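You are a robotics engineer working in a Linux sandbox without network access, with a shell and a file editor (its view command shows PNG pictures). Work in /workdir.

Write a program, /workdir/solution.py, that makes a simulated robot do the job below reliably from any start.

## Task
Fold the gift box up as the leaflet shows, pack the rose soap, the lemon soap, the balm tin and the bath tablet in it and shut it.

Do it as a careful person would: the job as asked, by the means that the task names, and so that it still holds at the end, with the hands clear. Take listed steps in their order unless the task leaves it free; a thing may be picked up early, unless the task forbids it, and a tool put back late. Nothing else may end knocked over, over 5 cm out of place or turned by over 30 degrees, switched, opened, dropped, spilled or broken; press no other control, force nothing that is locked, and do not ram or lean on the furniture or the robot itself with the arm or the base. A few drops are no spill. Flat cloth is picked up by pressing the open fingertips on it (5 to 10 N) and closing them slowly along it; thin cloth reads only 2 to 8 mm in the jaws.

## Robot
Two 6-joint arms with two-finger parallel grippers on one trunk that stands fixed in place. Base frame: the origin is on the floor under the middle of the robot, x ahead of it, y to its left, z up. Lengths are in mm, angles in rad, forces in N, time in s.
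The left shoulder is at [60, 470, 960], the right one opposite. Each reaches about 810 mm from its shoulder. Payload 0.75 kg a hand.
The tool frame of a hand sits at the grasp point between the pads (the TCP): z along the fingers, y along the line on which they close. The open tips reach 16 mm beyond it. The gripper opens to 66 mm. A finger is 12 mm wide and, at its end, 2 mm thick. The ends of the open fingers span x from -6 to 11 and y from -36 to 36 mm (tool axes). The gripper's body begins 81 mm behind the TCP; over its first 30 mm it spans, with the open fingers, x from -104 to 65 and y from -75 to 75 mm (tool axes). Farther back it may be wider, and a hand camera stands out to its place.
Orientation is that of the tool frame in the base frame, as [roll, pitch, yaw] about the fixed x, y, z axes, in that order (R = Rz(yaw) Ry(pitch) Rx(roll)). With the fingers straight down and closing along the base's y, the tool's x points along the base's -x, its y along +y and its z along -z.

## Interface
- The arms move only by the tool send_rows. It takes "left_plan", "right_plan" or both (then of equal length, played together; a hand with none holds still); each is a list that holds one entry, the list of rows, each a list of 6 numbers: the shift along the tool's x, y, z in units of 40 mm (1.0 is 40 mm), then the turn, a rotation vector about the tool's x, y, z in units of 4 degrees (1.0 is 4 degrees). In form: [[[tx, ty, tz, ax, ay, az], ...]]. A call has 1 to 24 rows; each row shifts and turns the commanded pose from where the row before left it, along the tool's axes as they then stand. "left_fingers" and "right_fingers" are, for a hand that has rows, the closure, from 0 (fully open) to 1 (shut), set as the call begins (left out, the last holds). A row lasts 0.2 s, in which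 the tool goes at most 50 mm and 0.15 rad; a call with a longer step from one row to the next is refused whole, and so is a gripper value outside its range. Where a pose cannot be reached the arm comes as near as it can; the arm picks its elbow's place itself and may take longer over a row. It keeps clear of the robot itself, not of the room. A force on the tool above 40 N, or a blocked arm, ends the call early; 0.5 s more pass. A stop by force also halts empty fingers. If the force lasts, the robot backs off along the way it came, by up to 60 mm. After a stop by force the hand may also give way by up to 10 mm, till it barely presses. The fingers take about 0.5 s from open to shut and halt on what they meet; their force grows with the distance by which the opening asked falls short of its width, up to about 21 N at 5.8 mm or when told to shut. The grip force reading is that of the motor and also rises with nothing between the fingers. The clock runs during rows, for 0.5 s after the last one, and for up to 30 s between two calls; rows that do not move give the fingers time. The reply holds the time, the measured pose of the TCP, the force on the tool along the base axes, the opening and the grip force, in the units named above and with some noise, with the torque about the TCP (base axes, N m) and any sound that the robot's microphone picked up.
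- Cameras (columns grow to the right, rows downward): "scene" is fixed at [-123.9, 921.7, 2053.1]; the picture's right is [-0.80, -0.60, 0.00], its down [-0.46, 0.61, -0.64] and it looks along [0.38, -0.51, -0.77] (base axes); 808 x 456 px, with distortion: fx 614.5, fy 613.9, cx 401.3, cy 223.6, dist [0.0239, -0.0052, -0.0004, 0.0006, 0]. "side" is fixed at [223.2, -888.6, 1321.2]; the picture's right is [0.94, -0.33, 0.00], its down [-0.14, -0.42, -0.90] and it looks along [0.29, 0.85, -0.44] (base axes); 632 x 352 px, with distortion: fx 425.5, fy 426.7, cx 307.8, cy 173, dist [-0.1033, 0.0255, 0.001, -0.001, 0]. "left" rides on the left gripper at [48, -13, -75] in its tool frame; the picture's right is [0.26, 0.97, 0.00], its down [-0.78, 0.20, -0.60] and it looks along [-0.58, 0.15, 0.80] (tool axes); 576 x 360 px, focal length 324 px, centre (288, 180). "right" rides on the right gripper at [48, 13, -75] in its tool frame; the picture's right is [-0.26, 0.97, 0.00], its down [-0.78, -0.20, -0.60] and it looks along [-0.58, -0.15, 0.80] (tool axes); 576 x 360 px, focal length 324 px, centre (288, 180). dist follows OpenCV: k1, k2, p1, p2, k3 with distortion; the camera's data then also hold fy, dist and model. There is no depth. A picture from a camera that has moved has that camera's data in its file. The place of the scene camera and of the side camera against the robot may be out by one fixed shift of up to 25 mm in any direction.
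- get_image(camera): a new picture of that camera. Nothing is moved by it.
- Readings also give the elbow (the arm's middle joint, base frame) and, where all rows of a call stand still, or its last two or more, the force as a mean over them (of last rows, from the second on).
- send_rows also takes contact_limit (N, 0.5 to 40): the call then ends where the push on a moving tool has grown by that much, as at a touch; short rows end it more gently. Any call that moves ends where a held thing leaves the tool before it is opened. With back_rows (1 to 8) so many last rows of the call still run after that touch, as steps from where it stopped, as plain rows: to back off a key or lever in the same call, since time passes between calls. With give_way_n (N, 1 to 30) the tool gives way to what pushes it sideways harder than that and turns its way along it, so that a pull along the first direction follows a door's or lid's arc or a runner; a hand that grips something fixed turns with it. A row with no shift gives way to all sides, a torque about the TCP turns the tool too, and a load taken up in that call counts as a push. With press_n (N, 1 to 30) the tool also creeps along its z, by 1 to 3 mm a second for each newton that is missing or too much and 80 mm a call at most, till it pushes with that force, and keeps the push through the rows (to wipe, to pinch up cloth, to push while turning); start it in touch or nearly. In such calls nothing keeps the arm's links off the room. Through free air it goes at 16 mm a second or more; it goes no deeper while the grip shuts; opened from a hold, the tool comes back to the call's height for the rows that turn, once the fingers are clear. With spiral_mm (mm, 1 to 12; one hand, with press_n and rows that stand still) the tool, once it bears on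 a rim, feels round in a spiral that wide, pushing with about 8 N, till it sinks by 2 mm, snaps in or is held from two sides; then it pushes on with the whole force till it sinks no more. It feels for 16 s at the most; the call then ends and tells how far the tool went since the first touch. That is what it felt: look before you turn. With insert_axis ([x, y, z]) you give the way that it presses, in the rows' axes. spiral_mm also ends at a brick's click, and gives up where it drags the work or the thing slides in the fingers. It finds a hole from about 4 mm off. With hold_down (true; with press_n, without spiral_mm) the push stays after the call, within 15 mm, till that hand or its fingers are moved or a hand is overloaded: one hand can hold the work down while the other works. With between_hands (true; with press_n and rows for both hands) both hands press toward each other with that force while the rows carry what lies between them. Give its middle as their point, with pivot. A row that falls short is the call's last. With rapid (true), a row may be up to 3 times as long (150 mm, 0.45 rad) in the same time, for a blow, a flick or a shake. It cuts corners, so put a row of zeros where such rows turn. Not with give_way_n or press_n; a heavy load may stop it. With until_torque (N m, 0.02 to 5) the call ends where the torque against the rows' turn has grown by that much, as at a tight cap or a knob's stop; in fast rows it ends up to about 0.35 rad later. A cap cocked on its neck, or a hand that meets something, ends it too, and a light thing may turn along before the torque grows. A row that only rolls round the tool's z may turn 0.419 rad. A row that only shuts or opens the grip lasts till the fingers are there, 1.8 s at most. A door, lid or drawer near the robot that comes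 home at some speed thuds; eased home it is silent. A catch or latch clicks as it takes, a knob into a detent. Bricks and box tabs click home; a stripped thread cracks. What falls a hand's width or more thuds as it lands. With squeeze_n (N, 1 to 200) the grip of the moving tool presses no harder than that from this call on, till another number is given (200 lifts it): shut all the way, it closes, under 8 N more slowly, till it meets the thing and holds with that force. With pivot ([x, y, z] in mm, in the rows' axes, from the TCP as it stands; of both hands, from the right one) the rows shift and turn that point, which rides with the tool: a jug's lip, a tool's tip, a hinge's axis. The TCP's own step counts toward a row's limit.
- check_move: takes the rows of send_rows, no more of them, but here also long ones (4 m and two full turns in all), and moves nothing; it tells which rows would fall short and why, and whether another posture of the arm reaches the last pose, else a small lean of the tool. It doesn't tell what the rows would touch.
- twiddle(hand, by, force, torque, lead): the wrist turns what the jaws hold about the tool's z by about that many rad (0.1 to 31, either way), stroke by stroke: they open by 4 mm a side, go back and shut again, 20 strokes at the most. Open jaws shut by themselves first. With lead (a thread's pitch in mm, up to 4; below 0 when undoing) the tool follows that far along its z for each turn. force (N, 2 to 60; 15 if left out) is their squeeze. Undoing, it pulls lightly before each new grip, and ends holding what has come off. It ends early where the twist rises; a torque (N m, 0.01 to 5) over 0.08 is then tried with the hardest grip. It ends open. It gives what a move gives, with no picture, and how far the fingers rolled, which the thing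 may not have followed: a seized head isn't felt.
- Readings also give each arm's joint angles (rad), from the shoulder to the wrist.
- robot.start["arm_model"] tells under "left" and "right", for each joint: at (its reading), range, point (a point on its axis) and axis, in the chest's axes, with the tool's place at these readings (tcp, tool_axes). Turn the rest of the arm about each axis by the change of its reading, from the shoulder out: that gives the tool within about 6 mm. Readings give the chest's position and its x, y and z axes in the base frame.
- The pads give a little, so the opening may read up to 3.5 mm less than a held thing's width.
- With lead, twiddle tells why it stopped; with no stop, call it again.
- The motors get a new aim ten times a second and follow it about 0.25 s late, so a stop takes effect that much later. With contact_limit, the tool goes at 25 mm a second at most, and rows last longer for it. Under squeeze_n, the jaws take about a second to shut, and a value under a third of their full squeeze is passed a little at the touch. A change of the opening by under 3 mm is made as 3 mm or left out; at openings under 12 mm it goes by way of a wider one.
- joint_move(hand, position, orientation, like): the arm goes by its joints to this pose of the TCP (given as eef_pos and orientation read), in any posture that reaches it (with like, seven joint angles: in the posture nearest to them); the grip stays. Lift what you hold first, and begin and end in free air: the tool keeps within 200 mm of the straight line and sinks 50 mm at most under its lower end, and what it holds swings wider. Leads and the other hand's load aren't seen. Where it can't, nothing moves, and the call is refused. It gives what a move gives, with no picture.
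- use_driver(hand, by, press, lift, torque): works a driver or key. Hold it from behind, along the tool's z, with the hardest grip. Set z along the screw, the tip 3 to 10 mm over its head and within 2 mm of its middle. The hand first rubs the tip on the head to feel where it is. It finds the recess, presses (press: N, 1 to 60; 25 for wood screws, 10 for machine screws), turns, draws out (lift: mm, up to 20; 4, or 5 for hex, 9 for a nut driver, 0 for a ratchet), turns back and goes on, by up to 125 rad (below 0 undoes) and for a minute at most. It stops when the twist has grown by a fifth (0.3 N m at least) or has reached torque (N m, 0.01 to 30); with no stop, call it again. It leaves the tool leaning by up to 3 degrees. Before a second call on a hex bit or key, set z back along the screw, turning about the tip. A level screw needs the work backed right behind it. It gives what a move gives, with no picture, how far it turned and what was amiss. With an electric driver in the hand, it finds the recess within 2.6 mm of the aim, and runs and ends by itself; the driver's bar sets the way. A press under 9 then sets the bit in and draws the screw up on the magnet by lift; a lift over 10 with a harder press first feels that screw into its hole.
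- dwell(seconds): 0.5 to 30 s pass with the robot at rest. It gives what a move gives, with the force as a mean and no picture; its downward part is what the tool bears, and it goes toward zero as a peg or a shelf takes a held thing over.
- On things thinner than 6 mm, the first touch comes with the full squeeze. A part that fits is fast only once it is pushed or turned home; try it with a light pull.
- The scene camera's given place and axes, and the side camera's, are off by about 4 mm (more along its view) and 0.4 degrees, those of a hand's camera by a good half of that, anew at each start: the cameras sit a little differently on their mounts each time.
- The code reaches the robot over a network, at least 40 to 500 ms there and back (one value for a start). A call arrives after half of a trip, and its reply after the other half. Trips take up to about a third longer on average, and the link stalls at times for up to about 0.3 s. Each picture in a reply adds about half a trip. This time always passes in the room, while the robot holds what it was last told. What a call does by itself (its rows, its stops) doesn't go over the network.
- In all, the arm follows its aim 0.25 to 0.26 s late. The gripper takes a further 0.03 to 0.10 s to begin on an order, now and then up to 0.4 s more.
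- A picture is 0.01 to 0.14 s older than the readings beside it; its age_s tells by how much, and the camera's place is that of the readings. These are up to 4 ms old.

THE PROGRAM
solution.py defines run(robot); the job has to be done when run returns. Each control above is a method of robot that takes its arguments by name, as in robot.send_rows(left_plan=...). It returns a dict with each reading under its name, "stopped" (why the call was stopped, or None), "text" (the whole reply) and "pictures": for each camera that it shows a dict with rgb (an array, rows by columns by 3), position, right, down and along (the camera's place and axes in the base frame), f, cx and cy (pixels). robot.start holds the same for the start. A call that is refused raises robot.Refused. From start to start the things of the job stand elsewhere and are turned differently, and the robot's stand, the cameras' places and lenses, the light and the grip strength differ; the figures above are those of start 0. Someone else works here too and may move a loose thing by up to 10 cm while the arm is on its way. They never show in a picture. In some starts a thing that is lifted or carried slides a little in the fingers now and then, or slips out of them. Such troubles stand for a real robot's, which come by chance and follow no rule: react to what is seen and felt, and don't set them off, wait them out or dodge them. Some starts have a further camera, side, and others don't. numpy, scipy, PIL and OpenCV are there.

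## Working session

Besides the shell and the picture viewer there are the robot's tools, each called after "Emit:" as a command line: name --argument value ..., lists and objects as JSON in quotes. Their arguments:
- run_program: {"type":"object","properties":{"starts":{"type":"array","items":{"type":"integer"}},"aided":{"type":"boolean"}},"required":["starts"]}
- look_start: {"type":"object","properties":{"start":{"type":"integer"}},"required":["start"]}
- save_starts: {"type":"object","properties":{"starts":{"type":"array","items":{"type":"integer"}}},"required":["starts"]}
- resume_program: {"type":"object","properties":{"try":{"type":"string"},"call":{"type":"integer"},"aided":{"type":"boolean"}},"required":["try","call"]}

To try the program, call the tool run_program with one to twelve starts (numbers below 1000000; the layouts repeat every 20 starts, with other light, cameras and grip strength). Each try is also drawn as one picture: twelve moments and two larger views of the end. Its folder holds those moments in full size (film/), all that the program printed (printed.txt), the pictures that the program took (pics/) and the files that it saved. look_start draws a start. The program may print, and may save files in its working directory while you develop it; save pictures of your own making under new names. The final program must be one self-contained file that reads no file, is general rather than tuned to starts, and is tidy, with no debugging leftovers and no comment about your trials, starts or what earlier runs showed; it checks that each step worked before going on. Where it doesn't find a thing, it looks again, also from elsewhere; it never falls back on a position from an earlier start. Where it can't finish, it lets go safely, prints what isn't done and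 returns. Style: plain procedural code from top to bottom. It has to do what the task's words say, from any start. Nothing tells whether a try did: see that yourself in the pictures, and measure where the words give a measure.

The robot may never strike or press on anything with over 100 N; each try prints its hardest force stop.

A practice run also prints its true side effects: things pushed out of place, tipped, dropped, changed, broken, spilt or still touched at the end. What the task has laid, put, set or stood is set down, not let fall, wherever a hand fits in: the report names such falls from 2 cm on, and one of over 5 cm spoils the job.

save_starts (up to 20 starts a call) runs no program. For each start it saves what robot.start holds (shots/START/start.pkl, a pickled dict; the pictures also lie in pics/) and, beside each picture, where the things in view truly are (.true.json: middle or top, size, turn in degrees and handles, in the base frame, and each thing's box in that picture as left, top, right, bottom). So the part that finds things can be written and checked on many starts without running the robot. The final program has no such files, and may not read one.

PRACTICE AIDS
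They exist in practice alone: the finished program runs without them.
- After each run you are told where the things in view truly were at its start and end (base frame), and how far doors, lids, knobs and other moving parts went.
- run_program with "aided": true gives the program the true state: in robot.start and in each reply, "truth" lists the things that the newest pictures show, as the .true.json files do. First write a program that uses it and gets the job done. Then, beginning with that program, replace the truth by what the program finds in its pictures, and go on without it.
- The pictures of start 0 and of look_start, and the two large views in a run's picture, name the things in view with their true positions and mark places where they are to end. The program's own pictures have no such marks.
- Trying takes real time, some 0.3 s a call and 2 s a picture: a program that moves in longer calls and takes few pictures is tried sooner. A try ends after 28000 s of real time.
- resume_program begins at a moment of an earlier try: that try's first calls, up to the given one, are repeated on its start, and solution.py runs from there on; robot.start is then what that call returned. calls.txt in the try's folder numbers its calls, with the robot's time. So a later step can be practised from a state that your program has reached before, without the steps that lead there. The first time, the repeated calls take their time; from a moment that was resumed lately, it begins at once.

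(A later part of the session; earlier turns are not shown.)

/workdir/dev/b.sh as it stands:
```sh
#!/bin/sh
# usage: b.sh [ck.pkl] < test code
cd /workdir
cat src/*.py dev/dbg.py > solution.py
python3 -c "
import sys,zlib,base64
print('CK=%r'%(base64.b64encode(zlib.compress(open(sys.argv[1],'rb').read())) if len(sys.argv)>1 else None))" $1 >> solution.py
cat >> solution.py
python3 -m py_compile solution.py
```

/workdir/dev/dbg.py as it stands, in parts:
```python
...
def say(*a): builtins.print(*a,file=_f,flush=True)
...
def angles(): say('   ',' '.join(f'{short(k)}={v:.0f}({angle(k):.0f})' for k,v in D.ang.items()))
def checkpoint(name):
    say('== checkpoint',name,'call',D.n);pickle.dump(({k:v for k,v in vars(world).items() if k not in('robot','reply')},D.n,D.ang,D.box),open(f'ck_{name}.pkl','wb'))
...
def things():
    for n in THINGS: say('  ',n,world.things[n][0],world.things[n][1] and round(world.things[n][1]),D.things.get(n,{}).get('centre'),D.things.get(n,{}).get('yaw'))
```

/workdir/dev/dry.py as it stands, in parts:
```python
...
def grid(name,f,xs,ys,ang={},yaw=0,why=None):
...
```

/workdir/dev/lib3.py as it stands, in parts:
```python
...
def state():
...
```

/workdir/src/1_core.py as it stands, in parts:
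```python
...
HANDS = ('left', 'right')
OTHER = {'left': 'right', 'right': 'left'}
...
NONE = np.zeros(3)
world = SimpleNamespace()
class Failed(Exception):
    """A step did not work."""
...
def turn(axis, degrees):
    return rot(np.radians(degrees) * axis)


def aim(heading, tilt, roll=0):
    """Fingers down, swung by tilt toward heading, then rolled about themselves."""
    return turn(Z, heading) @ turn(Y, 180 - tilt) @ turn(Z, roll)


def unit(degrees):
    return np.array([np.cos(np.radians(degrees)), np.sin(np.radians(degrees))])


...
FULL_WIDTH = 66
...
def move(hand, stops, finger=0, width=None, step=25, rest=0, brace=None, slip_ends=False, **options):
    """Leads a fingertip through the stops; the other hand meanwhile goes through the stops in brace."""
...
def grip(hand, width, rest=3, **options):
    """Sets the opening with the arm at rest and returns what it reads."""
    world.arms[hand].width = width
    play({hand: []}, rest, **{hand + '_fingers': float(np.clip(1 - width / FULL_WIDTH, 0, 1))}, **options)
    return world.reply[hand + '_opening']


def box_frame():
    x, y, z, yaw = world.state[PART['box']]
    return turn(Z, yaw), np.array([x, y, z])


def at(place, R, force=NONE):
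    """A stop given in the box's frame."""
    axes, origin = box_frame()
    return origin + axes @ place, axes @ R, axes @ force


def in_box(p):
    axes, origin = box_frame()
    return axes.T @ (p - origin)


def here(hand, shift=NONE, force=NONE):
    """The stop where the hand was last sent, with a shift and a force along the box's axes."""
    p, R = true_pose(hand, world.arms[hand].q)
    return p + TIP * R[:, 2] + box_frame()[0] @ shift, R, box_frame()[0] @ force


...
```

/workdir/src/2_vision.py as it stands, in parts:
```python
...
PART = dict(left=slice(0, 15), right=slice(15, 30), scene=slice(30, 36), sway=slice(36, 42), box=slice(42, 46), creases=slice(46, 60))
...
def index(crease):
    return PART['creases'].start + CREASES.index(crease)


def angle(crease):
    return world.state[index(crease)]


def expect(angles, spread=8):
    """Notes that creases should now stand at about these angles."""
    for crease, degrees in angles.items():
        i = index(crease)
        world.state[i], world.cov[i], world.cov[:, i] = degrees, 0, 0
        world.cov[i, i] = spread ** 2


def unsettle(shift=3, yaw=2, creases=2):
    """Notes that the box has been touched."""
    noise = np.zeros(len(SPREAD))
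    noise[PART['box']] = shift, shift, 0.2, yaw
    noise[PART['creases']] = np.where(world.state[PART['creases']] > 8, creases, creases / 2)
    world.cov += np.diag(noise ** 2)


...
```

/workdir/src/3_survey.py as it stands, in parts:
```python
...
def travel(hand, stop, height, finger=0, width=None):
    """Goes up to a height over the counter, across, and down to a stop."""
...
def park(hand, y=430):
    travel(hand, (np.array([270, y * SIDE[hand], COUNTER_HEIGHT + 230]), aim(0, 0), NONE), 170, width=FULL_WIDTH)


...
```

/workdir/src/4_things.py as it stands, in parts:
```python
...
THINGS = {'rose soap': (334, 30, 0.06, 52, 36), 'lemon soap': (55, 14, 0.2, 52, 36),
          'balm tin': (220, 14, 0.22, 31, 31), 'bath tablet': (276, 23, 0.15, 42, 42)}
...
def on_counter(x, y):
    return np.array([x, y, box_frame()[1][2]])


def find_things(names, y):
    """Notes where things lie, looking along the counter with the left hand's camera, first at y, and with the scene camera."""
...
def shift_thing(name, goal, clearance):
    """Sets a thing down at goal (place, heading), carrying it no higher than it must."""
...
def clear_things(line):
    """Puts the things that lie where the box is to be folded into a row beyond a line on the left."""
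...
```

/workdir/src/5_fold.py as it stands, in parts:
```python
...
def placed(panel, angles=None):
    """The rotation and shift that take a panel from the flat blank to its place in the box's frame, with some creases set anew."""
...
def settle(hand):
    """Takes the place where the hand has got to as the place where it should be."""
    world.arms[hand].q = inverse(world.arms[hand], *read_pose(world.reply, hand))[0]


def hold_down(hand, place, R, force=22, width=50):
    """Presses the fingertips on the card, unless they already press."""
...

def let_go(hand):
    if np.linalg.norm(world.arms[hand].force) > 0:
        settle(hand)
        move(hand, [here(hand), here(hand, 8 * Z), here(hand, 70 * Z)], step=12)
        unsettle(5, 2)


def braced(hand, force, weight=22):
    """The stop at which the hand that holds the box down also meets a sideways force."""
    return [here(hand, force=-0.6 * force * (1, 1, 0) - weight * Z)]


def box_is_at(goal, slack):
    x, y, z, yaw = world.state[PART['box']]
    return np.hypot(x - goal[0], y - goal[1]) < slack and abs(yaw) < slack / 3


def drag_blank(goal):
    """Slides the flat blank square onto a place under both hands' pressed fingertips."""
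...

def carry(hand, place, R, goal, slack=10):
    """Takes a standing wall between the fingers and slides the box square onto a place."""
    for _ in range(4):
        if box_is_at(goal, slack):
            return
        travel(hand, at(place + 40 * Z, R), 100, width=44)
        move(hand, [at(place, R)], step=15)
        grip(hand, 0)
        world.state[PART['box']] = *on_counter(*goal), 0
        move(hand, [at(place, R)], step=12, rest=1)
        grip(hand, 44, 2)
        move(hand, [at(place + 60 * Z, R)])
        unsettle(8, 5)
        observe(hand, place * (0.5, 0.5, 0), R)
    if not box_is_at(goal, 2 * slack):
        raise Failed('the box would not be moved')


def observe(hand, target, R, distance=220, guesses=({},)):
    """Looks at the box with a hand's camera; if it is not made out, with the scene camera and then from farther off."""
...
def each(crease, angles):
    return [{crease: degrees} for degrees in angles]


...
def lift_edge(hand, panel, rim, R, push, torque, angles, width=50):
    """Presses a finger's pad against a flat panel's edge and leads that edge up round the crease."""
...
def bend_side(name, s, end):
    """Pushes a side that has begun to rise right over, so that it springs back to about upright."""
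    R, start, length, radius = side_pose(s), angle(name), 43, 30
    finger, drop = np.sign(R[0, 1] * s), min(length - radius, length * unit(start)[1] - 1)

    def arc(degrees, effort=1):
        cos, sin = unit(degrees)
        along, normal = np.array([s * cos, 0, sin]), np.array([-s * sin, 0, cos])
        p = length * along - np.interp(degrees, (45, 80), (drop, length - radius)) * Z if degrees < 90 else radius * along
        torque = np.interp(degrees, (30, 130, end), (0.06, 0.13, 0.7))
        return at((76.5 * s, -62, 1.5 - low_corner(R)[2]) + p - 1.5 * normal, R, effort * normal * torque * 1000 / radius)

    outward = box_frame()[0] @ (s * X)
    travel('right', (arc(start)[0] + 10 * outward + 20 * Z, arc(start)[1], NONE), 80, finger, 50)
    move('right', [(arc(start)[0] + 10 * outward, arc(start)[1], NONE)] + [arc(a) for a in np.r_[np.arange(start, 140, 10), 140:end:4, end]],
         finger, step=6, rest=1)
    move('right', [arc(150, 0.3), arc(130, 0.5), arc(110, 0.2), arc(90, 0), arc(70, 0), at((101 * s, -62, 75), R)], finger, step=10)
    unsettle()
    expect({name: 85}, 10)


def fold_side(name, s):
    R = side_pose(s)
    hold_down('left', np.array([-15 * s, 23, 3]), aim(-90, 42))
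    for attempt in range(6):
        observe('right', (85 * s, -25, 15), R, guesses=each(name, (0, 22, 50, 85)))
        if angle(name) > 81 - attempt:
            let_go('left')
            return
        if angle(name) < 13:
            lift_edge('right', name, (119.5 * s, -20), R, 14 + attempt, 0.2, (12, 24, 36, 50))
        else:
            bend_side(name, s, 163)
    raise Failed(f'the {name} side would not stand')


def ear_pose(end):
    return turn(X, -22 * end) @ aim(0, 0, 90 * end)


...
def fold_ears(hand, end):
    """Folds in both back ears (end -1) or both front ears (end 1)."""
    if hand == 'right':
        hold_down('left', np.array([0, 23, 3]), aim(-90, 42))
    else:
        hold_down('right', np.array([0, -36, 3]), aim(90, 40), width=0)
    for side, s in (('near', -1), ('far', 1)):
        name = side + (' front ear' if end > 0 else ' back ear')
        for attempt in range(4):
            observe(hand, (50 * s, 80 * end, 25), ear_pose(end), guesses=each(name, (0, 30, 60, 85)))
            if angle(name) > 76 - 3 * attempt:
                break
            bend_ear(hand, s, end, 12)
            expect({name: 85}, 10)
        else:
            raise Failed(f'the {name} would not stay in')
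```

```bash
cd /workdir && python3 - <<'E'
s=open('src/5_fold.py').read()
s=s.replace("    expect({name: 85}, 10)\n\n\ndef fold_side","    expect({name: 85, name + ' front ear': -33, name + ' back ear': -33}, 10)\n\n\ndef fold_side")
s=s.replace("each(name, (0, 30, 60, 85))","each(name, (-33, 0, 30, 60, 85))")
s=s.replace('''    """Folds in both back ears (end -1) or both front ears (end 1)."""
    if hand == 'right':
        hold_down('left', np.array([0, 23, 3]), aim(-90, 42))
    else:
        hold_down('right', np.array([0, -36, 3]), aim(90, 40), width=0)
''','''    """Folds in both back ears (end -1) or both front ears (end 1)."""
    hold_base(OTHER[hand])
''')
s=s.replace('''def let_go(hand)''','''def hold_base(hand):
    if hand == 'left':
        hold_down(hand, np.array([0, 23, 3]), aim(-90, 42))
    else:
        hold_down(hand, np.array([0, -36, 3]), aim(90, 40), width=0)


def let_go(hand)''')
s=s.rstrip()+'''


# ---------------------------------------------------------------- the front wall

def front_stop(y, z, tilt, force=(0, 0)):
    """A stop of the left hand over the box's middle line; its finger -1 is the one toward the back."""
    return at((0, y, z), aim(-90, tilt, -90), np.array([0, *force]))


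def front_fold():
    return angle('top') + angle('inner')


def on_inner(front, fold, off=1.5):
    """A point (y, z) on the inner wall's outer face."""
    return ((81.5, 1.5) + 43.1 * unit(front) + 6.6 * unit(front + min(0.85 * fold, 90))
            + 31 * unit(front + fold) + off * unit(front + fold - 90))


def raise_front():
    """Gets a finger under the lifted inner wall and pushes the front wall up against the ears."""
    travel('left', front_stop(182, 40, 30), 80, 1, 24)
    move('left', [front_stop(178, 3, 30)], 1, step=12)
    way = [front_stop(165, 5, 30), front_stop(157, 18, 30, (-2, 3)), front_stop(150, 34, 30, (-2, 3))]
    way += [front_stop(*((81.5, 1.5) + 75 * unit(a)), 30, 2.5 * unit(a + 90)) for a in (40, 55, 70, 85, 100)]
    move('left', way + [front_stop(56, 71, 30, (-4, -3)), front_stop(48, 60, 30, (-3, -5))], 1, step=7)
    move('left', [front_stop(60, 72, 30), front_stop(85, 82, 30), front_stop(130, 82, 30)], 1, step=12)
    unsettle()
    expect({'front': 45, 'top': 35, 'inner': 8}, 8)


def roll_front():
    """Rolls the inner wall over the ears with one finger while the other backs the wall, and pinches its tabs home."""
    front, fold = angle('front'), front_fold()

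    def stop(front, fold, tilt, push, off=1.5):
        return front_stop(*on_inner(front, fold, off), tilt, push * unit(front + fold + 90) * (fold <= 92, 1))

    p, R, _ = stop(front, fold, 30, 0, 16)
    travel('left', (p + 30 * Z, R, NONE), 110, -1, 50)
    move('left', [(p, R, NONE)] + [stop(front + share * (87 - front), fold + share * max(70 - fold, 0), 30, 3 * share)
                                   for share in (0, 0.35, 0.7, 1)], -1, step=8)
    if fold < 92:
        move('left', [stop(89, max(fold, 75), 28, 5), stop(90, 92, 20, 6)], -1, 43, step=5)
    for fold, tilt in ((110, 8), (125, 0), (140, 0), (155, 0), (168, 0), (180, 0)):
        y, z = on_inner(90, fold)
        move('left', [front_stop(y, z, tilt, (0, -12))], -1, (84 - y) / unit(tilt)[0], step=4)
    move('left', [front_stop(78, 13, 0, (0, -10))], 0, 0, step=4, rest=2)
    move('left', [front_stop(78, 13, 0, (0, -22)), front_stop(78, 13, 0)], step=4)
    grip('left', 30)
    move('left', [front_stop(78.3, 22, 0)], step=8)
    grip('left', 0, 4)
    grip('left', 30)
    move('left', [front_stop(78.3, 80, 0)])
    unsettle()
    expect({'front': 89, 'top': 82, 'inner': 97}, 5)


def fold_front():
    hold_base('right')
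    guesses = [dict(zip(('front', 'top', 'inner'), angles)) for angles in
               ((0, 0, 0), (0, 15, 10), (0, 30, 15), (45, 35, 8), (65, 65, 40), (89, 82, 97))]
    for attempt in range(9):
        observe('left', (0, 110, 20), aim(-90, 25, -90), 240, guesses)
        if angle('front') > 80 and front_fold() > 160:
            let_go('right')
            return
        if angle('front') > 28:
            roll_front()
        elif angle('front') + front_fold() > 22:
            raise_front()
        else:
            lift_edge('left', 'inner', (0, 171.5), aim(-90, 10, -90), 7 + attempt, 0.17, (20, 45, 60, 72))
            expect({'top': 25, 'inner': 12}, 8)
    raise Failed('the front wall would not lock')


'''
open('src/5_fold.py','w').write(s)
open('src/6_lid.py','w').write('''# ---------------------------------------------------------------- the lid

def lid_frame(back, lid):
    """The middle of the lid's crease, and axes across the lid, along it and out of its inner face."""
    cos, sin = unit(back + lid)
    return np.r_[0, (-81.5, 1.5) + 43.2 * unit(180 - back)], np.array([X, (0, -cos, sin), (0, sin, cos)]).T


def lid_stop(lid_angles, place, R, force=NONE):
    """A stop whose place and force are given along the lid's axes."""
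    origin, axes = lid_frame(*lid_angles)
    return at(origin + axes @ place, R, axes @ force)


def lid_angles():
    return angle('back'), angle('lid')


def hold_tray():
    hold_down('left', np.array([0, 0, 3]), aim(-90, 30))


def observe_lid(guesses=({},), x=0):
    origin, axes = lid_frame(*lid_angles())
    observe('right', origin + axes @ (x, 90, 0), aim(90, 20, 90), 270, guesses)


def raise_back():
    """Takes hold of the lifted lid and draws the back wall up by it."""
    def stop(back, lid, pull=0, along=162):
        return lid_stop((back, lid), (0, along, 0), aim(90, np.clip(90 - back - lid, -5, 40), 90), pull * Y)

    travel('right', stop(0, 4, 0, 210), 170, -1, 60)
    move('right', [stop(0, lid, 0, 160) for lid in (4, 20, 35, 55)], -1, step=15)
    move('right', [stop(0, 55)], 0, 0, rest=3)
    move('right', [stop(*a) for a in ((0, 55, 4), (15, 55, 7), (30, 50, 6), (45, 45, 6), (60, 40, 6), (45, 30), (28, 25))], step=8)
    grip('right', FULL_WIDTH)
    move('right', [stop(28, 25, 0, 215)])
    unsettle()
    expect({'back': 28, 'lid': 18}, 8)


def fold_back():
    hold_tray()
    for attempt in range(6):
        observe_lid([{'back': back, 'lid': lid} for back, lid in ((0, 0), (0, 10), (0, 22), (15, 20), (28, 18))])
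        if angle('back') > 18:
            return
        if sum(lid_angles()) > 9:
            raise_back()
        else:
            lift_edge('right', 'lid', (0, -312), aim(90, 12, 90), 7, 0.19, (6, 20, 40, 55), 30)
    raise Failed('the back wall would not rise')


def twist_wing(s):
    """Pinches a wing from beyond the lid's end and turns it in round its crease."""
    lid = lid_angles()

    def stop(degrees, along=108):
        out, up = 22 * unit(degrees)
        return lid_stop(lid, (s * (72 + out), along, up), aim(90, 90 - sum(lid), 90 - s * degrees))

    start = angle(WINGS[s])
    travel('right', stop(start, 215), 200, width=FULL_WIDTH)
    move('right', [stop(start)], step=15)
    grip('right', 0)
    move('right', [stop(degrees) for degrees in (*np.linspace(start, 110, 10), 95, 80, 68, 55)], step=8)
    grip('right', 24)
    move('right', [stop(55, 200)])
    unsettle()
    expect({WINGS[s]: 56})


def crush_wing(s):
    """Pushes a wing over and squeezes it flat onto the lid, so that it springs back to a right angle."""
    lid, start = lid_angles(), angle(WINGS[s])

    def pose(roll):
        return aim(90, 90 - sum(lid), 90 - s * (roll - 180))

    def stop(degrees, roll, push, off=1.5, along=114):
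        out, up = 29 * unit(degrees) + off * unit(degrees - 90) - 8 * unit(roll)
        return lid_stop(lid, (s * (72 + out), along, up), pose(roll), s * push * unit(degrees + 90)[0] * X)

    finger = np.sign(pose(180)[:, 1] @ lid_frame(*lid)[1][:, 2])
    travel('right', stop(start, 118, 0, 14, 205), 200, finger, FULL_WIDTH)
    move('right', [stop(start, 118, 0, 14)], finger, step=15)
    move('right', [stop(degrees, 118, push) for degrees, push in zip(np.linspace(start, 100, 4), (0, 3, 5, 6))] + [stop(118, 122, 6)],
         finger, step=5, brace=braced('left', -8 * s * X))
    grip('right', 0, 5, squeeze_n=10)
    move('right', [lid_stop(lid, (42 * s, 114, 2), pose(150)), lid_stop(lid, (47 * s, 114, 2), pose(178))], step=5, rest=1,
         brace=braced('left', NONE))
    grip('right', 0, squeeze_n=200)
    grip('right', 30)
    move('right', [lid_stop(lid, (47 * s, 205, 2), pose(178))])
    unsettle()
    expect({WINGS[s]: 90})


WINGS = {-1: 'near wing', 1: 'far wing'}


def fold_wing(s):
    hold_tray()
    for attempt in range(6):
        observe_lid(each(WINGS[s], (0, 30, 56, 75, 92)), 40 * s)
        if angle(WINGS[s]) > 86 - attempt:
            return
        (twist_wing if angle(WINGS[s]) < 40 else crush_wing)(s)
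    raise Failed(f'the {WINGS[s]} would not stay in')


def twist_flap():
    """Pinches the flap and turns it in round its crease."""
    rest = lid_angles()
    low = (rest[0] - 6, rest[1] - 6)

    def stop(lid, degrees, off=0):
        origin, axes = lid_frame(*lid)
        R = turn(X, 90 - sum(lid) - degrees) @ turn(Y, -35) @ aim(90, 0, 90)
        return at(origin + axes @ np.r_[-5, (153.3, 0) + 12 * unit(degrees)] - off * R[:, 2], R)

    start = angle('flap')
    travel('right', stop(rest, start, 58), 200, width=FULL_WIDTH)
    move('right', [stop(rest, start)], step=15)
    grip('right', 0)
    move('right', [stop(low, degrees) for degrees in (*np.linspace(start, 110, 10)[1:], 95, 80)] + [stop(rest, 55)], step=8)
    grip('right', 40)
    move('right', [stop(rest, 55, 58)])
    unsettle()
    expect({'flap': 54})


def fold_flap():
    hold_tray()
    for attempt in range(4):
        observe_lid(each('flap', (0, 30, 55)))
        if angle('flap') > 42:
            return
        twist_flap()
    raise Failed('the flap would not stay in')


# ---------------------------------------------------------------- shutting

def push_stop(back, lid, push=0, along=75, off=1.5):
    """The right hand's stop with both fingertips against the lid's outer face."""
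    origin, axes = lid_frame(back, lid)
    R = aim(90, 50, 0)
    return at(origin + axes @ (0, along, -off) + R[:, 0] * np.interp(back + lid, (130, 150), (5.5, -8.5)) * -1, R, push * axes[:, 2])


def tuck_stop(lid, along, pad, push=0, pull=0, off=1.5):
    """The left hand's stop with its back finger on the lid's outer face, meeting it at the angle pad."""
    return lid_stop((88, lid), (0, along, -off), aim(-90, pad + lid - 182, -90), np.array([0, -pull, push]))


def raise_lid():
    """Pushes the lid up and over while the left hand holds the front wall down."""
    back, lid = lid_angles()
    hold_down('left', np.array([0, 79, 44]), aim(-90, 45), 14)
    travel('right', at((0, -300, 110), aim(90, 50, 0)), 200, width=50)
    move('right', [at((0, -260, 85), aim(90, 50, 0)), push_stop(back, lid, 0, 85, 14), push_stop(back, lid, 0, 85)], step=15)
    move('right', [push_stop(*a) for a in ((40, 28, 1, 82), (55, 34, 1.5, 78), (70, 40, 2), (82, 44, 2), (90, 48, 2.5), (91, 57, 3))], step=7)
    move('right', [(*push_stop(90, 58)[:2], -3.5 * Z)])
    settle('left')
    move('left', [here('left'), here('left', (0, 0, 5)), here('left', (0, 30, 22)), here('left', (0, 80, 65))], step=15)
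    unsettle()
    expect({'back': 90, 'lid': 57}, 6)


def tuck_lid():
    """Takes the lid over with the left hand, steers the flap in behind the front wall and presses the lid home."""
    def backstop(force):
        return [at((0, -86, 34), aim(90, 60, 0), force * Y)]

    move('left', [at((0, 140, 170), aim(-90, 35, -90)), tuck_stop(57, 135, 160, off=25)], -1, FULL_WIDTH, step=20)
    move('left', [tuck_stop(57, 135, 160), tuck_stop(65, 135, 150, 1.5)], -1, step=6)
    move('right', [push_stop(90, 57, 0, 60, 15), at((0, -105, 70), aim(90, 60, 0)), at((0, -100, 34), aim(90, 60, 0))] + backstop(0), step=10)
    move('left', [tuck_stop(67, 135, 115, 1.5)], -1, step=6)
    move('left', [tuck_stop(67, 135, 115, 1.5)], -1, 47, rest=1)
    for lid, along, push, pull in ((67, 122, 1.5, 5), (67, 112, 1.5, 8.5), (76, 112, 2, 8.5), (83, 112, 2, 8.5), (83, 132, 3, 0), (92, 132, 10, 0)):
        move('left', [tuck_stop(lid, along, 115, push, pull)], -1, step=4, brace=backstop(0.9 * pull))
    move('left', [tuck_stop(90, 132, 115, off=4), tuck_stop(90, 132, 115, off=70)], -1, step=8, brace=[at((0, -120, 60), aim(90, 60, 0))])
    unsettle()
    expect({'back': 90, 'lid': 88, 'flap': 88}, 6)


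''')
E
cat > /tmp/d.py <<'E'
import sys;sys.path.insert(0,'/workdir/dev');from dry import *
ys=[-110,-80,-50,-20,10,40,70];xs=[297,347,397,420,447,470]
A={'near':85,'far':85}
def ff(): hold_base('right');lift_edge('left', 'inner', (0, 171.5), aim(-90, 10, -90), 7, 0.17, (20, 45, 60, 72));raise_front();roll_front()
grid('front',ff,xs,ys,A,why=(447,-20))
def fb(): hold_tray();lift_edge('right', 'lid', (0, -312), aim(90, 12, 90), 7, 0.19, (6, 20, 40, 55), 30);raise_back()
grid('back',fb,xs,ys,A,why=(447,40))
A.update(back=28,lid=18)
for s in(-1,1):
    def fw(): hold_tray();twist_wing(s);crush_wing(s)
    grid('wing%d'%s,fw,xs,ys,A,why=(447,40))
grid('flap',lambda:(hold_tray(),twist_flap()),xs,ys,A,why=(447,40))
grid('shut',lambda:(raise_lid(),tuck_lid()),xs,ys,A,why=(447,40))
E
python3 /tmp/d.py
```

```text
front    y= [-110, -80, -50, -20, 10, 40, 70]
  x 297   13   30   34   32   31   31   32
  x 347   -1   15   31   41   40   40   42
  x 397  -16   -2   13   27   42   51   51
  x 420  -10   -8    3   18   32   46   42
  x 447  -20   -5   -4    7   20   33   30
  x 470   -6  -15  -14   -3   10   22   19
    ('l', [0, 78, 80], [47, 49, 36, 0, 95, 47])
back    y= [-110, -80, -50, -20, 10, 40, 70]
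  x 297   27   44   49   37   23    7   -7
  x 347   11   28   35   22    8   -6  -21
  x 397    4    9   17    4   -9  -23  -37
  x 420   -4    0    8   -4  -17  -31  -45
  x 447  -15    0   -3  -15  -28  -41  -55
  x 470  -24   -9  -13  -25  -37  -50  -64
    ('r', [0, -75, 198], [-50, 53, 11, 4, 120, -48])
wing-1    y= [-110, -80, -50, -20, 10, 40, 70]
  x 297   27   44   47   46   43   40   36
  x 347   11   28   44   51   51   49   46
  x 397    4    9   25   39   51   51   51
  x 420   -4    0   15   30   43   51   51
  x 447  -15    0    4   18   31   44   51
  x 470  -24   -9    4    7   20   32   44
    ('l', [0, -10, 100], [41, 33, 67, 26, 62, -58])
wing1    y= [-110, -80, -50, -20, 10, 40, 70]
  x 297   27   44   50   46   43   40   39
  x 347   11   28   44   51   51   49   48
  x 397    4    9   25   39   51   51   51
  x 420   -4    0   15   30   43   47   43
  x 447  -15    0    4   18   31   31   27
  x 470  -24   -9    4    7   20   17   13
    ('r', [85, -246, 200], [-11, 32, 59, -43, 82, 47])
flap    y= [-110, -80, -50, -20, 10, 40, 70]
  x 297   27   28   16    2  -11   -6    1
  x 347   11   24   14    8   -1   -7   -5
  x 397    4    9   16    9    5    0   -6
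  x 420   -4    0   15   11    7    2   -2
  x 447  -15    0    4   13    9    7    1
  x 470  -24   -9    4    7   11    9    5
    ('r', [-5, -234, 141], [-31, -3, 124, -64, 13, 13])
shut    y= [-110, -80, -50, -20, 10, 40, 70]
  x 297   -6    6   23   38   38   36   34
  x 347   -9   -3    8   24   40   45   44
  x 397  -26  -10   -4    6   21   36   50
  x 420  -34  -19   -4   -2   12   26   40
  x 447  -44  -29  -14   -5    1   14   27
  x 470   -5  -38  -24  -10   -5    4   17
    ('l', [0, 18, 93], [45, 43, 45, 0, 92, 45])
```

```bash
cd /workdir && python3 - <<'E'
s=open('src/5_fold.py').read()
a=s.index('def carry');b=s.index('def observe')
s=s[:a]+'''def carry(goal, slack=12):
    """Takes a standing wall between the fingers and slides the box square onto a place."""
    for _ in range(4):
        if box_is_at(goal, slack):
            return
        for hand in HANDS:
            let_go(hand)
        if front_fold() > 160:
            hand, place, R = 'left', np.array([0, 78.3, 22]), aim(-90, 8, -90)
        else:
            axes, shift = placed('near')
            hand, place, R = 'right', axes @ (-98, -25, 0) + shift, ear_pose(-1)
        park(OTHER[hand])
        travel(hand, at(place - 45 * R[:, 2], R), 100, width=44)
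        move(hand, [at(place, R)], step=15)
        grip(hand, 0)
        world.state[PART['box']] = *on_counter(*goal), 0
        move(hand, [at(place, R)], step=12, rest=1)
        grip(hand, 44, 2)
        move(hand, [at(place - 60 * R[:, 2], R)])
        unsettle(8, 5)
        observe(hand, place * (0.5, 0.5, 0), R)
    if not box_is_at(goal, 2 * slack):
        raise Failed('the box would not be moved')


'''+s[b:]
s=s.replace("""    hold_down('left', np.array([-15 * s, 23, 3]), aim(-90, 42))
""","""    park('right') if False else None
    hold_down('left', np.array([-15 * s, 23, 3]), aim(-90, 42))
""").replace("    park('right') if False else None\n","")
s=s.replace("""            raise Failed(f'the {name} would not stay in')


# ---------------------------------------------------------------- the front""","""            raise Failed(f'the {name} would not stay in')


# ---------------------------------------------------------------- the front""")
open('src/5_fold.py','w').write(s)
open('src/7_run.py','w').write('''# ---------------------------------------------------------------- the job

SLOTS_IN_TRAY = {'lemon soap': (-30, -32), 'rose soap': (30, -32), 'balm tin': (-30, 27), 'bath tablet': (30, 27)}


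def in_tray(name):
    return np.abs(in_box(world.things[name][0])[:2]).max() < 58


def pack():
    let_go('left')
    park('right')
    for _ in range(3):
        for name, slot in SLOTS_IN_TRAY.items():
            if not in_tray(name):
                shift_thing(name, (at((*slot, 3), np.eye(3))[0], 90 + world.state[PART['box']][3]), 50)
        unsettle()
        observe('left', (0, 0, 0), aim(-90, 12, -90), 260)
        find_things(THINGS, box_frame()[1][1])
        if all(map(in_tray, THINGS)):
            return
    raise Failed('not everything is in the box')


def work_place(y):
    return np.clip(390, world.edge + 50, world.edge + 140), y


def make_room():
    clear_things(265)
    x = world.edge + 140
    drag_blank((x, max(-100, -100 + 0.9 * (x - 420))))
''')
E
sh dev/b.sh runs/079_start5/ck_near.pkl <<'E'
def test(robot):
    expect({'near front ear':-33,'near back ear':-33})
    carry(work_place(-90));fold_side('far',1);checkpoint('far')
    fold_ears('right',-1);checkpoint('bears');angles()
    carry(work_place(-38));checkpoint('B');park('right');fold_ears('left',1);checkpoint('fears');angles()
E
```

```text
(no output)
```

Emit:
resume_program --try "079_start5" --call 91 --aided true

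```text
start 5: the program ran to its end; ended at 395 s after 101 calls; force stops 0; side effects: guest box is still touched; picture: runs/080_start5/film.png
truly, at the start (base frame, mm): gift box middle [410.0, -100.0, 839.0], turned 180.0 degrees; rose soap middle [441.0, 216.0, 847.0], turned -105.0 degrees; gift box inside top [410.0, -102.0, 841.0], turned 180.0 degrees; lemon soap middle [341.0, 139.0, 847.0], turned -80.0 degrees; balm tin middle [426.0, 142.0, 847.0], turned -7.0 degrees; bath tablet middle [355.0, 224.0, 847.0], turned -4.0 degrees; gift box right front ear middle [312.0, 5.0, 839.0], turned to -0.0 degrees (shut 90.0, open 0.0); gift box right side middle [312.0, -100.0, 839.0], turned to 0.0 degrees (shut 90.0, open 0.0); gift box front wall middle [410.0, 3.0, 839.0], turned to -0.0 degrees (shut 90.0, open 0.0); gift box wall top middle [410.0, 28.0, 839.0], turned to 0.0 degrees (shut 90.0, open 0.0); gift box inner wall middle [410.0, 52.0, 839.0], turned to 0.0 degrees (shut 90.0, open 0.0); gift box right back ear middle [312.0, -203.0, 839.0], turned to 0.0 degrees (shut 90.0, open 0.0); UV steriliser start button middle [543.0, 300.0, 868.0], slid to -0.0 (shut 0.0, open 2.0); gift box back wall middle [410.0, -204.0, 839.0], turned to -0.0 degrees (shut 90.0, open 0.0); gift box left front ear middle [508.0, 5.0, 839.0], turned to -0.0 degrees (shut 90.0, open 0.0); gift box left side middle [508.0, -100.0, 839.0], turned to 0.0 degrees (shut 90.0, open 0.0)
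truly, at the end (base frame, mm): gift box middle [391.0, -39.0, 839.0], turned 179.0 degrees; rose soap middle [428.0, 296.0, 847.0], turned -90.0 degrees; gift box inside top [391.0, -41.0, 841.0], turned 179.0 degrees; lemon soap middle [299.0, 291.0, 847.0], turned -89.0 degrees; balm tin middle [363.0, 294.0, 847.0], turned -6.0 degrees; bath tablet middle [494.0, 298.0, 847.0], turned -4.0 degrees; gift box back wall middle [390.0, -142.0, 840.0], turned to 0.0 degrees (shut 90.0, open 0.0); gift box left back ear middle [445.0, -119.0, 864.0], turned to 86.7 degrees (shut 90.0, open 0.0); gift box right back ear middle [336.0, -118.0, 863.0], turned to 87.1 degrees (shut 90.0, open 0.0); gift box left side middle [470.0, -40.0, 861.0], turned to 83.1 degrees (shut 90.0, open 0.0); gift box right side middle [312.0, -38.0, 861.0], turned to 83.8 degrees (shut 90.0, open 0.0); gift box inner wall middle [393.0, 114.0, 840.0], turned to -0.0 degrees (shut 90.0, open 0.0); gift box left front ear middle [444.0, 40.0, 864.0], turned to 86.2 degrees (shut 90.0, open 0.0); gift box right front ear middle [340.0, 41.0, 864.0], turned to 87.1 degrees (shut 90.0, open 0.0); gift box wall top middle [393.0, 89.0, 840.0], turned to 0.0 degrees (shut 90.0, open 0.0); gift box front wall middle [393.0, 64.0, 840.0], turned to 0.1 degrees (shut 90.0, open 0.0)
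truly, parts that move: gift box right front ear turns from 90 (shut) to 0 (open) degrees: -0 at the start, -73.4 to 165.3 on the way, 87.1 at the end; gift box right side turns from 90 (shut) to 0 (open) degrees: 0 at the start, 0 to 159.3 on the way, 83.8 at the end; gift box front wall turns from 90 (shut) to 0 (open) degrees: -0 at the start, -0 to 0.2 on the way, 0.1 at the end; gift box wall top turns from 90 (shut) to 0 (open) degrees: 0 at the start, 0 to 0 on the way, 0 at the end; gift box inner wall turns from 90 (shut) to 0 (open) degrees: 0 at the start, 0 to 0 on the way, -0 at the end; gift box right back ear turns from 90 (shut) to 0 (open) degrees: 0 at the start, -66.4 to 167.3 on the way, 87.1 at the end; UV steriliser start button slides from 0 (shut) to 2 (open) mm: -0 at the start, -0 to -0 on the way, -0 at the end; gift box back wall turns from 90 (shut) to 0 (open) degrees: -0 at the start, -0.2 to -0 on the way, 0 at the end
```

```bash
cd /workdir && cut -c1-150 runs/080_start5/out.txt | head -110
```

```text
92 l[-123 535 233] e[-1 0 -2] o66 box(411,-99 y1 t0) nbe=-33 near=85 nfe=-36
94 r[-79 -25 23] e[1 0 1] o44
95 grip r 0->1.8 box(412,-99 y1 t0) near=89
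96 r[-79 -25 23] e[2 -1 0] o2 box(394,-89 y0 t0)
97 grip r 44->43.6 near=85
100 LOOK right n1 hits216 0.84 m0.00 [389.6 -90.6 836.7  -0. ] d[-0.4 -0.6 -0.1 -0. ] 
102 l[-15 15 10] e[0 1 -1] o50
104 LOOK right n4 hits200 0.68 m0.00 [390.  -89.9 836.8  -0.1] d[ 0.4  0.7  0.1 -0.1] 
106 r[117 -20 4] e[3 0 1] o50
107 r[120 -20 4] e[-1 0 1] o52
108 r[118 -20 12] e[-1 0 -2] o52 box(392,-87 y-1 t0) far=8
109 r[115 -20 21] e[-1 0 0] o52 far=22
110 r[111 -20 29] e[-1 -1 0] o52 far=34
111 r[103 -20 36] e[1 -1 -1] o51 far=45
112 r[129 -20 25] e[1 1 2] o50 far=19
114 LOOK right n4 hits192 0.67 m0.00 [387.2 -88.5 836.8  -1.2] d[-2.8  1.4 -0.  -1.2] 
117 r[48 -62 15] e[-3 3 5] o50 far=135 box(390,-87 y-1 t0) fbe=-61 far=157 ffe=-61
118 r[101 -62 75] e[1 0 0] o50 fbe=-34 far=83 ffe=-36
120 LOOK right n4 hits176 0.60 m0.00 [386.5 -88.6 836.8  -1.4] d[-0.7 -0.  -0.1 -0.2] 
121 l[-14 15 80] e[-1 0 2] o50
== checkpoint far call 121
123 l[0 15 10] e[3 4 -1] o50
125 LOOK right n5 hits235 0.65 m0.00 [385.7 -89.  836.8  -1.3] d[-0.8 -0.4  0.   0.1] 
127 r[-38 -78 10] e[2 0 0] o54 nbe=97
128 r[-116 -130 55] e[1 0 -1] o54 nbe=48 near=82
129 r[-43 -66 10] e[2 0 -1] o54 nbe=112
130 r[-79 -62 10] e[-1 0 -1] o42 nbe=117
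131 r[-78 -50 10] e[1 0 -1] o28 nbe=140 near=90
132 r[-79 -46 10] e[2 -1 -2] o10 box(391,-85 y-1 t0) nbe=167
133 r[-78 -50 10] e[2 2 0] o26 nbe=145
134 r[-83 -62 10] e[2 2 0] o46 nbe=118 near=84
135 r[-86 -108 65] e[1 1 -1] o46 nbe=87
137 LOOK right n5 hits266 0.76 m0.00 [386.  -87.2 836.7  -0.6] d[ 0.4  1.9 -0.1  0.7] 
139 LOOK right n5 hits241 0.67 m0.00 [386.7 -86.9 836.9  -0.6] d[ 0.7  0.3  0.2 -0. ] 
141 r[38 -78 10] e[2 0 0] o54 fbe=96
142 r[117 -130 55] e[2 1 1] o54 fbe=47 far=82
143 r[42 -66 10] e[3 -2 0] o54 fbe=114
144 r[80 -62 10] e[3 -1 -1] o42 fbe=117
145 r[78 -50 10] e[2 -1 0] o28 fbe=143 far=85
146 r[79 -46 10] e[3 -1 0] o12 fbe=171 far=82
147 r[78 -50 10] e[1 0 -1] o28 fbe=144
148 r[82 -62 10] e[0 1 0] o46 fbe=118
149 r[86 -108 65] e[1 1 0] o46 box(389,-84 y-1 t0) fbe=87
151 LOOK right n5 hits237 0.67 m0.00 [385.7 -86.2 837.   -1.2] d[-1.   0.7  0.1 -0.6] 
== checkpoint bears call 151
    near=84(84) nbe=87(86) nfe=-36(-34) far=82(81) fbe=87(86) ffe=-36(-35)
152 l[4 19 79] e[1 0 2] o50
155 r[-79 -25 23] e[-1 0 -1] o44
156 grip r 0->1.8 near=89
157 r[-79 -25 23] e[1 0 0] o2 box(393,-37 y0 t0)
158 grip r 44->43.6 near=85
161 LOOK right n1 hits260 0.88 m0.02 [389.  -39.2 836.9  -0.3] d[-1.  -1.2 -0.1 -0.3] 
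== checkpoint B call 161
164 r[0 -28 10] e[1 0 0] o0
166 LOOK left n5 hits313 0.77 m0.00 [388.7 -38.4 838.3   0.1] d[-0.3  0.8  1.4  0.4] 
168 l[-39 78 10] e[1 3 -1] o54 nfe=91
169 l[-116 130 55] e[0 1 1] o54 nfe=45 near=83
170 l[-43 66 10] e[3 2 1] o54 nfe=111
171 l[-80 62 10] e[1 2 0] o42 nfe=115
172 l[-78 50 10] e[2 2 0] o28 nfe=139 near=89
173 l[-79 46 10] e[2 1 -1] o12 nfe=165
174 l[-78 50 10] e[1 1 1] o28 nfe=141 near=84
175 l[-82 62 10] e[1 0 1] o46 nfe=115
176 l[-87 108 65] e[1 0 1] o46 nfe=87
178 LOOK left n5 hits280 0.75 m0.01 [387.9 -39.  838.4  -0.4] d[-0.9 -0.6  0.1 -0.5] far=85/82
180 LOOK left n5 hits234 0.66 m0.00 [388.7 -40.1 838.7  -0.6] d[ 0.8 -1.   0.3 -0.2] 
182 l[39 78 10] e[1 2 1] o54 box(392,-39 y-1 t0) ffe=92
183 l[116 130 55] e[2 1 1] o54 ffe=45 far=76
184 l[43 66 10] e[1 1 0] o54 ffe=109
185 l[79 62 10] e[6 4 0] o42 ffe=112 far=78
186 l[79 50 10] e[2 2 1] o28 ffe=139 far=86
187 l[78 46 10] e[2 1 1] o12 ffe=165
188 l[79 50 10] e[2 2 0] o28 ffe=140
189 l[82 62 10] e[1 0 1] o46 ffe=115 far=83
190 l[86 108 65] e[0 0 2] o46 ffe=86
192 LOOK left n5 hits202 0.64 m0.01 [388.2 -41.6 838.7  -0.7] d[-0.6 -1.6  0.  -0.1] 
== checkpoint fears call 192
    near=84(86) nbe=87(87) nfe=87(86) far=83(84) fbe=87(87) ffe=86(86)
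```

```bash
cd /workdir && sh dev/b.sh runs/080_start5/ck_fears.pkl <<'E'
def test(robot):
    fold_front();checkpoint('front');angles();say('clicks',world.clicks)
    carry(work_place(-45));fold_back();checkpoint('back');angles()
    fold_wing(-1);checkpoint('wing1');fold_wing(1);checkpoint('wings');fold_flap();checkpoint('flap');angles()
E
```

```text
(no output)
```

Emit:
resume_program --try "080_start5" --call 192 --aided true

```text
start 5: the program ran to its end; ended at 774 s after 202 calls; force stops 0; side effects: guest box is still touched; picture: runs/081_start5/film.png
truly, at the start (base frame, mm): gift box middle [410.0, -100.0, 839.0], turned 180.0 degrees; rose soap middle [441.0, 216.0, 847.0], turned -105.0 degrees; gift box inside top [410.0, -102.0, 841.0], turned 180.0 degrees; lemon soap middle [341.0, 139.0, 847.0], turned -80.0 degrees; balm tin middle [426.0, 142.0, 847.0], turned -7.0 degrees; bath tablet middle [355.0, 224.0, 847.0], turned -4.0 degrees; gift box right front ear middle [312.0, 5.0, 839.0], turned to -0.0 degrees (shut 90.0, open 0.0); gift box right side middle [312.0, -100.0, 839.0], turned to 0.0 degrees (shut 90.0, open 0.0); gift box front wall middle [410.0, 3.0, 839.0], turned to -0.0 degrees (shut 90.0, open 0.0); gift box wall top middle [410.0, 28.0, 839.0], turned to 0.0 degrees (shut 90.0, open 0.0); gift box inner wall middle [410.0, 52.0, 839.0], turned to 0.0 degrees (shut 90.0, open 0.0); gift box right back ear middle [312.0, -203.0, 839.0], turned to 0.0 degrees (shut 90.0, open 0.0); UV steriliser start button middle [543.0, 300.0, 868.0], slid to -0.0 (shut 0.0, open 2.0); gift box back wall middle [410.0, -204.0, 839.0], turned to -0.0 degrees (shut 90.0, open 0.0); gift box left front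 ear middle [508.0, 5.0, 839.0], turned to -0.0 degrees (shut 90.0, open 0.0); gift box left side middle [508.0, -100.0, 839.0], turned to 0.0 degrees (shut 90.0, open 0.0)
truly, at the end (base frame, mm): gift box middle [396.0, -65.0, 839.0], turned 174.0 degrees; rose soap middle [428.0, 296.0, 847.0], turned -90.0 degrees; gift box inside top [396.0, -66.0, 841.0], turned 174.0 degrees; lemon soap middle [299.0, 291.0, 847.0], turned -89.0 degrees; balm tin middle [363.0, 294.0, 847.0], turned -6.0 degrees; bath tablet middle [494.0, 298.0, 847.0], turned -4.0 degrees; gift box front wall middle [407.0, 32.0, 855.0], turned to 46.0 degrees (shut 90.0, open 0.0); gift box right front ear middle [354.0, 20.0, 863.0], turned to 86.9 degrees (shut 90.0, open 0.0); gift box inner wall middle [406.0, 30.0, 888.0], turned to 73.4 degrees (shut 90.0, open 0.0); gift box left front ear middle [457.0, 10.0, 864.0], turned to 86.1 degrees (shut 90.0, open 0.0); gift box right side middle [318.0, -56.0, 861.0], turned to 85.0 degrees (shut 90.0, open 0.0); gift box left side middle [475.0, -73.0, 861.0], turned to 83.6 degrees (shut 90.0, open 0.0); gift box wall top middle [408.0, 47.0, 874.0], turned to 30.8 degrees (shut 90.0, open 0.0); gift box right back ear middle [334.0, -138.0, 863.0], turned to 87.0 degrees (shut 90.0, open 0.0); gift box left back ear middle [442.0, -150.0, 863.0], turned to 86.6 degrees (shut 90.0, open 0.0); gift box back wall middle [386.0, -166.0, 847.0], turned to 20.2 degrees (shut 90.0, open 0.0)
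truly, parts that move: gift box right front ear turns from 90 (shut) to 0 (open) degrees: -0 at the start, -35.8 to 165.3 on the way, 86.9 at the end; gift box right side turns from 90 (shut) to 0 (open) degrees: 0 at the start, 0 to 90.6 on the way, 85 at the end; gift box front wall turns from 90 (shut) to 0 (open) degrees: -0 at the start, -0.1 to 91.9 on the way, 46 at the end; gift box wall top turns from 90 (shut) to 0 (open) degrees: 0 at the start, 0 to 61.4 on the way, 30.8 at the end; gift box inner wall turns from 90 (shut) to 0 (open) degrees: 0 at the start, 0 to 124.6 on the way, 73.4 at the end; gift box right back ear turns from 90 (shut) to 0 (open) degrees: 0 at the start, -32.8 to 167.3 on the way, 87 at the end; UV steriliser start button slides from 0 (shut) to 2 (open) mm: -0 at the start, -0 to -0 on the way, -0 at the end; gift box back wall turns from 90 (shut) to 0 (open) degrees: -0 at the start, -0.2 to 72.1 on the way, 20.2 at the end
```

```bash
cd /workdir && cut -c1-150 runs/081_start5/out.txt | head -110
```

```text
193 l[-52 146 140] e[1 0 0] o66 box(391,-39 y-1 t0) fbe=87 nbe=87 far=83 near=84 ffe=86 nfe=87
194 LOOK left n6 hits164 0.69 m0.01 [388.3 -40.7 838.7  -0.8] d[ 0.2  0.9  0.  -0.1] 
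196 l[0 170 0] e[0 3 -1] o50
197 l[0 172 0] e[0 0 0] o51
198 l[0 169 14] e[1 0 3] o51 inner=7 top=8 front=4
199 l[0 160 28] e[0 5 0] o51 inner=14 top=15
200 l[0 152 35] e[0 8 -3] o51 inner=16 top=29 front=-0
201 l[0 144 38] e[0 5 1] o51 inner=31 top=32
202 l[0 171 38] e[1 0 1] o50 inner=11 top=12
204 LOOK left n6 hits167 0.72 m0.02 [388.5 -40.8 838.7  -0.9] d[ 0.2 -0.1 -0.  -0.1] 
206 l[0 178 3] e[2 1 1] o24
208 l[0 48 60] e[-1 -2 -2] o24 inner=19 top=23 front=89 nfe=90 ffe=90 inner=29 top=45 front=91 nfe=95 ffe=95
209 l[0 130 82] e[2 0 1] o24 inner=13 top=20 front=46 ffe=86 nfe=87
211 LOOK left n6 hits120 0.51 m0.03 [388.  -39.5 838.7  -1.1] d[-0.5  1.3 -0.  -0.2] fbe=90/87 inner=8/13 top=35/20
213 l[0 50 62] e[1 3 -2] o49 top=42 inner=24 front=91 nfe=99 ffe=98
214 l[0 44 46] e[2 5 0] o43 top=54 inner=38 ffe=102 nfe=105
215 l[0 45 35] e[2 5 8] o38 top=45 inner=57 ffe=100 nfe=103
216 l[0 49 28] e[-5 4 -20] o36 inner=87 front=87 top=61 nfe=89 ffe=89 far=87 near=87
217 l[0 54 22] e[-6 4 -19] o31 inner=95 top=60
218 l[0 60 17] e[-6 -1 -15] o25 inner=100
219 l[0 67 15] e[-6 -2 -12] o18 inner=108 front=89 top=58
223 l[0 73 14] e[-5 0 -11] o10 inner=118 !!stopped in row 2 (left hand): the held thing left the tool; the commanded pose is now the measured one inne
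224 l[0 78 13] e[-5 0 -11] o8 top=59
225 l[0 78 13] e[-5 1 -10] o8
226 grip l 30->30.4 inner=110 top=50
227 l[0 78 22] e[-2 -5 4] o30 top=42 inner=100 front=86
228 grip l 0->7.9 top=56 inner=123 front=91
229 grip l 30->30.0 top=44 inner=98 front=86
230 l[0 78 80] e[1 2 2] o30 inner=72 top=31 front=52 far=84 nfe=87 ffe=86
232 LOOK left n6 hits101 0.66 m0.01 [387.7 -37.2 838.7  -2.1] d[-0.3  2.3  0.1 -1.1] inner=37/72 front=55/52 top=62/31
234 l[0 46 44] e[1 2 -1] o50 top=35 inner=79 front=79 ffe=104 far=87 near=85
235 l[0 45 35] e[-5 7 -19] o39 inner=105 front=86 top=43 nfe=89 ffe=89 far=89 near=89
236 l[0 49 28] e[-6 4 -19] o36
237 l[0 54 22] e[-8 3 -19] o31 front=88 inner=113
238 l[0 60 17] e[-7 0 -15] o25 inner=117
239 l[0 67 15] e[-8 -2 -13] o17 front=90 inner=123 top=45
240 l[0 73 14] e[-9 -5 -11] o12 top=49
241 l[0 78 13] e[-8 -2 -11] o8 inner=121 top=58
242 l[0 78 13] e[-8 -2 -10] o8
243 grip l 30->30.4 front=88 inner=111 top=48
244 l[0 78 22] e[-4 -6 4] o30 top=41 inner=103 front=86
245 grip l 0->8.1 top=54 inner=123 front=91
246 grip l 30->30.1 top=44 inner=101 front=86
247 l[0 78 80] e[1 1 2] o30 inner=73 top=31 front=52 far=84 near=85 nfe=87 ffe=86
249 LOOK left n6 hits95 0.66 m0.00 [387.8 -35.5 838.8  -2.8] d[ 0.1  1.7  0.1 -0.6] inner=38/73 front=57/52 top=62/31
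251 l[0 46 43] e[1 1 -1] o50 top=34 inner=81 front=77 ffe=106 far=88
252 l[0 45 35] e[-4 7 -19] o39 front=87 inner=107 top=42 nfe=89 ffe=89 near=89
253 l[0 49 28] e[-7 4 -20] o36
254 l[0 54 22] e[-8 3 -19] o30 front=88 inner=114 top=44
255 l[0 60 17] e[-8 0 -15] o25 inner=118
256 l[0 67 15] e[-8 -3 -13] o18 front=90 inner=123 top=46
257 l[0 73 14] e[-9 -6 -12] o12 top=50
258 l[0 78 13] e[-9 -3 -11] o8 top=57
259 l[0 78 13] e[-9 -3 -11] o8 inner=121
260 grip l 30->30.6 inner=113 top=48
261 l[0 78 22] e[-5 -6 4] o30 top=42 inner=104 front=86
262 grip l 0->8.4 box(393,-38 y-3 t0) top=52 inner=124 front=91
263 grip l 30->30.4 top=44 inner=101 front=86
264 l[0 78 80] e[1 1 2] o30 inner=74 top=31 front=52 far=84 near=85 nfe=87 ffe=86
266 LOOK left n6 hits88 0.61 m0.00 [387.8 -34.6 838.8  -3.4] d[-0.   0.9  0.  -0.7] inner=37/74 front=58/52 top=62/31
268 l[0 46 43] e[0 2 -1] o50 top=34 inner=81 front=77 ffe=106 far=88
269 l[0 45 35] e[-5 7 -19] o39 front=87 inner=107 top=42 nfe=89 ffe=89 near=89
270 l[0 49 28] e[-7 5 -19] o36 inner=109 top=44
271 l[0 54 22] e[-8 4 -18] o31 front=89 inner=115
272 l[0 60 17] e[-8 0 -15] o25 inner=119
273 l[0 67 15] e[-8 -3 -13] o18 front=90 inner=124 top=47
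274 l[0 73 14] e[-8 -6 -12] o12 top=51
275 l[0 78 13] e[-9 -4 -11] o8 inner=122 top=58
276 l[0 78 13] e[-9 -4 -11] o8
277 grip l 30->30.8 front=89 inner=114 top=48
278 l[0 78 22] e[-4 -6 4] o31 top=42 inner=104 front=86
279 grip l 0->8.2 top=54 inner=124 front=91
280 grip l 30->30.4 top=44 inner=103 front=86
281 l[0 78 80] e[1 1 2] o30 inner=74 top=31 front=52 far=84 near=85 nfe=87 ffe=86
283 LOOK left n6 hits87 0.59 m0.01 [388.1 -33.9 838.8  -3.9] d[ 0.3  0.7  0.  -0.5] inner=38/74 front=58/52 top=62/31
285 l[0 46 43] e[1 2 0] o50 top=34 inner=81 front=76 ffe=104 far=88
286 l[0 45 35] e[-4 6 -18] o39 inner=108 front=87 top=40 nfe=89 ffe=89 far=89 near=89
287 l[0 49 28] e[-7 4 -19] o36 inner=110 top=42
288 l[0 54 22] e[-8 4 -19] o30 front=89 inner=117
289 l[0 60 17] e[-7 0 -15] o25 inner=120 top=45
290 l[0 67 15] e[-8 -3 -12] o18 front=91 inner=124 top=46
291 l[0 73 14] e[-9 -7 -12] o12 top=50
292 l[0 78 13] e[-9 -4 -11] o8 inner=122 top=57
293 l[0 78 13] e[-9 -4 -11] o8
294 grip l 30->30.6 front=89 inner=114 top=49
295 l[0 78 22] e[-4 -6 3] o31 top=42 inner=105 front=86
296 grip l 0->8.2 top=53 inner=124 front=91
297 grip l 30->30.4 top=44 inner=99 front=85
298 l[0 78 80] e[1 1 2] o30 inner=74 top=31 front=52 far=84 near=85 nfe=87 ffe=86
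300 LOOK left n6 hits83 0.57 m0.01 [387.9 -32.5 838.8  -4.4] d[-0.2  1.4  0.  -0.5] inner=38/74 front=58/52 top=62/31
302 l[0 46 43] e[0 2 -1] o50 top=34 inner=81 front=77 ffe=105 far=88
303 l[0 45 35] e[-6 6 -19] o39 front=87 inner=108 top=42 nfe=89 ffe=89 near=89
304 l[0 49 28] e[-7 4 -19] o36 inner=110 top=44
305 l[0 54 22] e[-8 3 -19] o31 front=89 inner=117
306 l[0 60 17] e[-8 -1 -15] o25 inner=121
307 l[0 67 15] e[-9 -3 -13] o18 front=91 inner=125 top=47
308 l[0 73 14] e[-9 -7 -12] o12 top=51
309 l[0 78 13] e[-9 -4 -11] o8 box(393,-36 y-3 t0) inner=122 top=57
310 l[0 78 13] e[-9 -4 -8] o8
311 grip l 30->30.6 front=89 inner=113 top=49
312 l[0 78 22] e[-5 -7 3] o31 top=43 inner=106 front=87
313 grip l 0->8.2 top=53 inner=124 front=91
314 grip l 30->30.4 top=44 inner=101 front=86
315 l[0 78 80] e[1 1 1] o30 inner=74 top=31 front=52 far=84 near=85 nfe=87 ffe=86
317 LOOK left n6 hits87 0.53 m0.01 [389.3 -23.9 838.8  -4.1] d[ 1.4  8.6 -0.   0.3] inner=97/74 front=85/52 top=82/31
318 r[2 -43 79] e[0 0 1] o0
== checkpoint front call 318
    near=85(86) nbe=87(87) nfe=87(89) far=84(82) fbe=87(86) ffe=86(86) inner=74(97) top=31(82) front=52(85)
clicks 0
321 l[0 78 22] e[1 -4 18] o44 inner=89 top=35 front=58 nfe=98 ffe=100 near=91 far=91
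```

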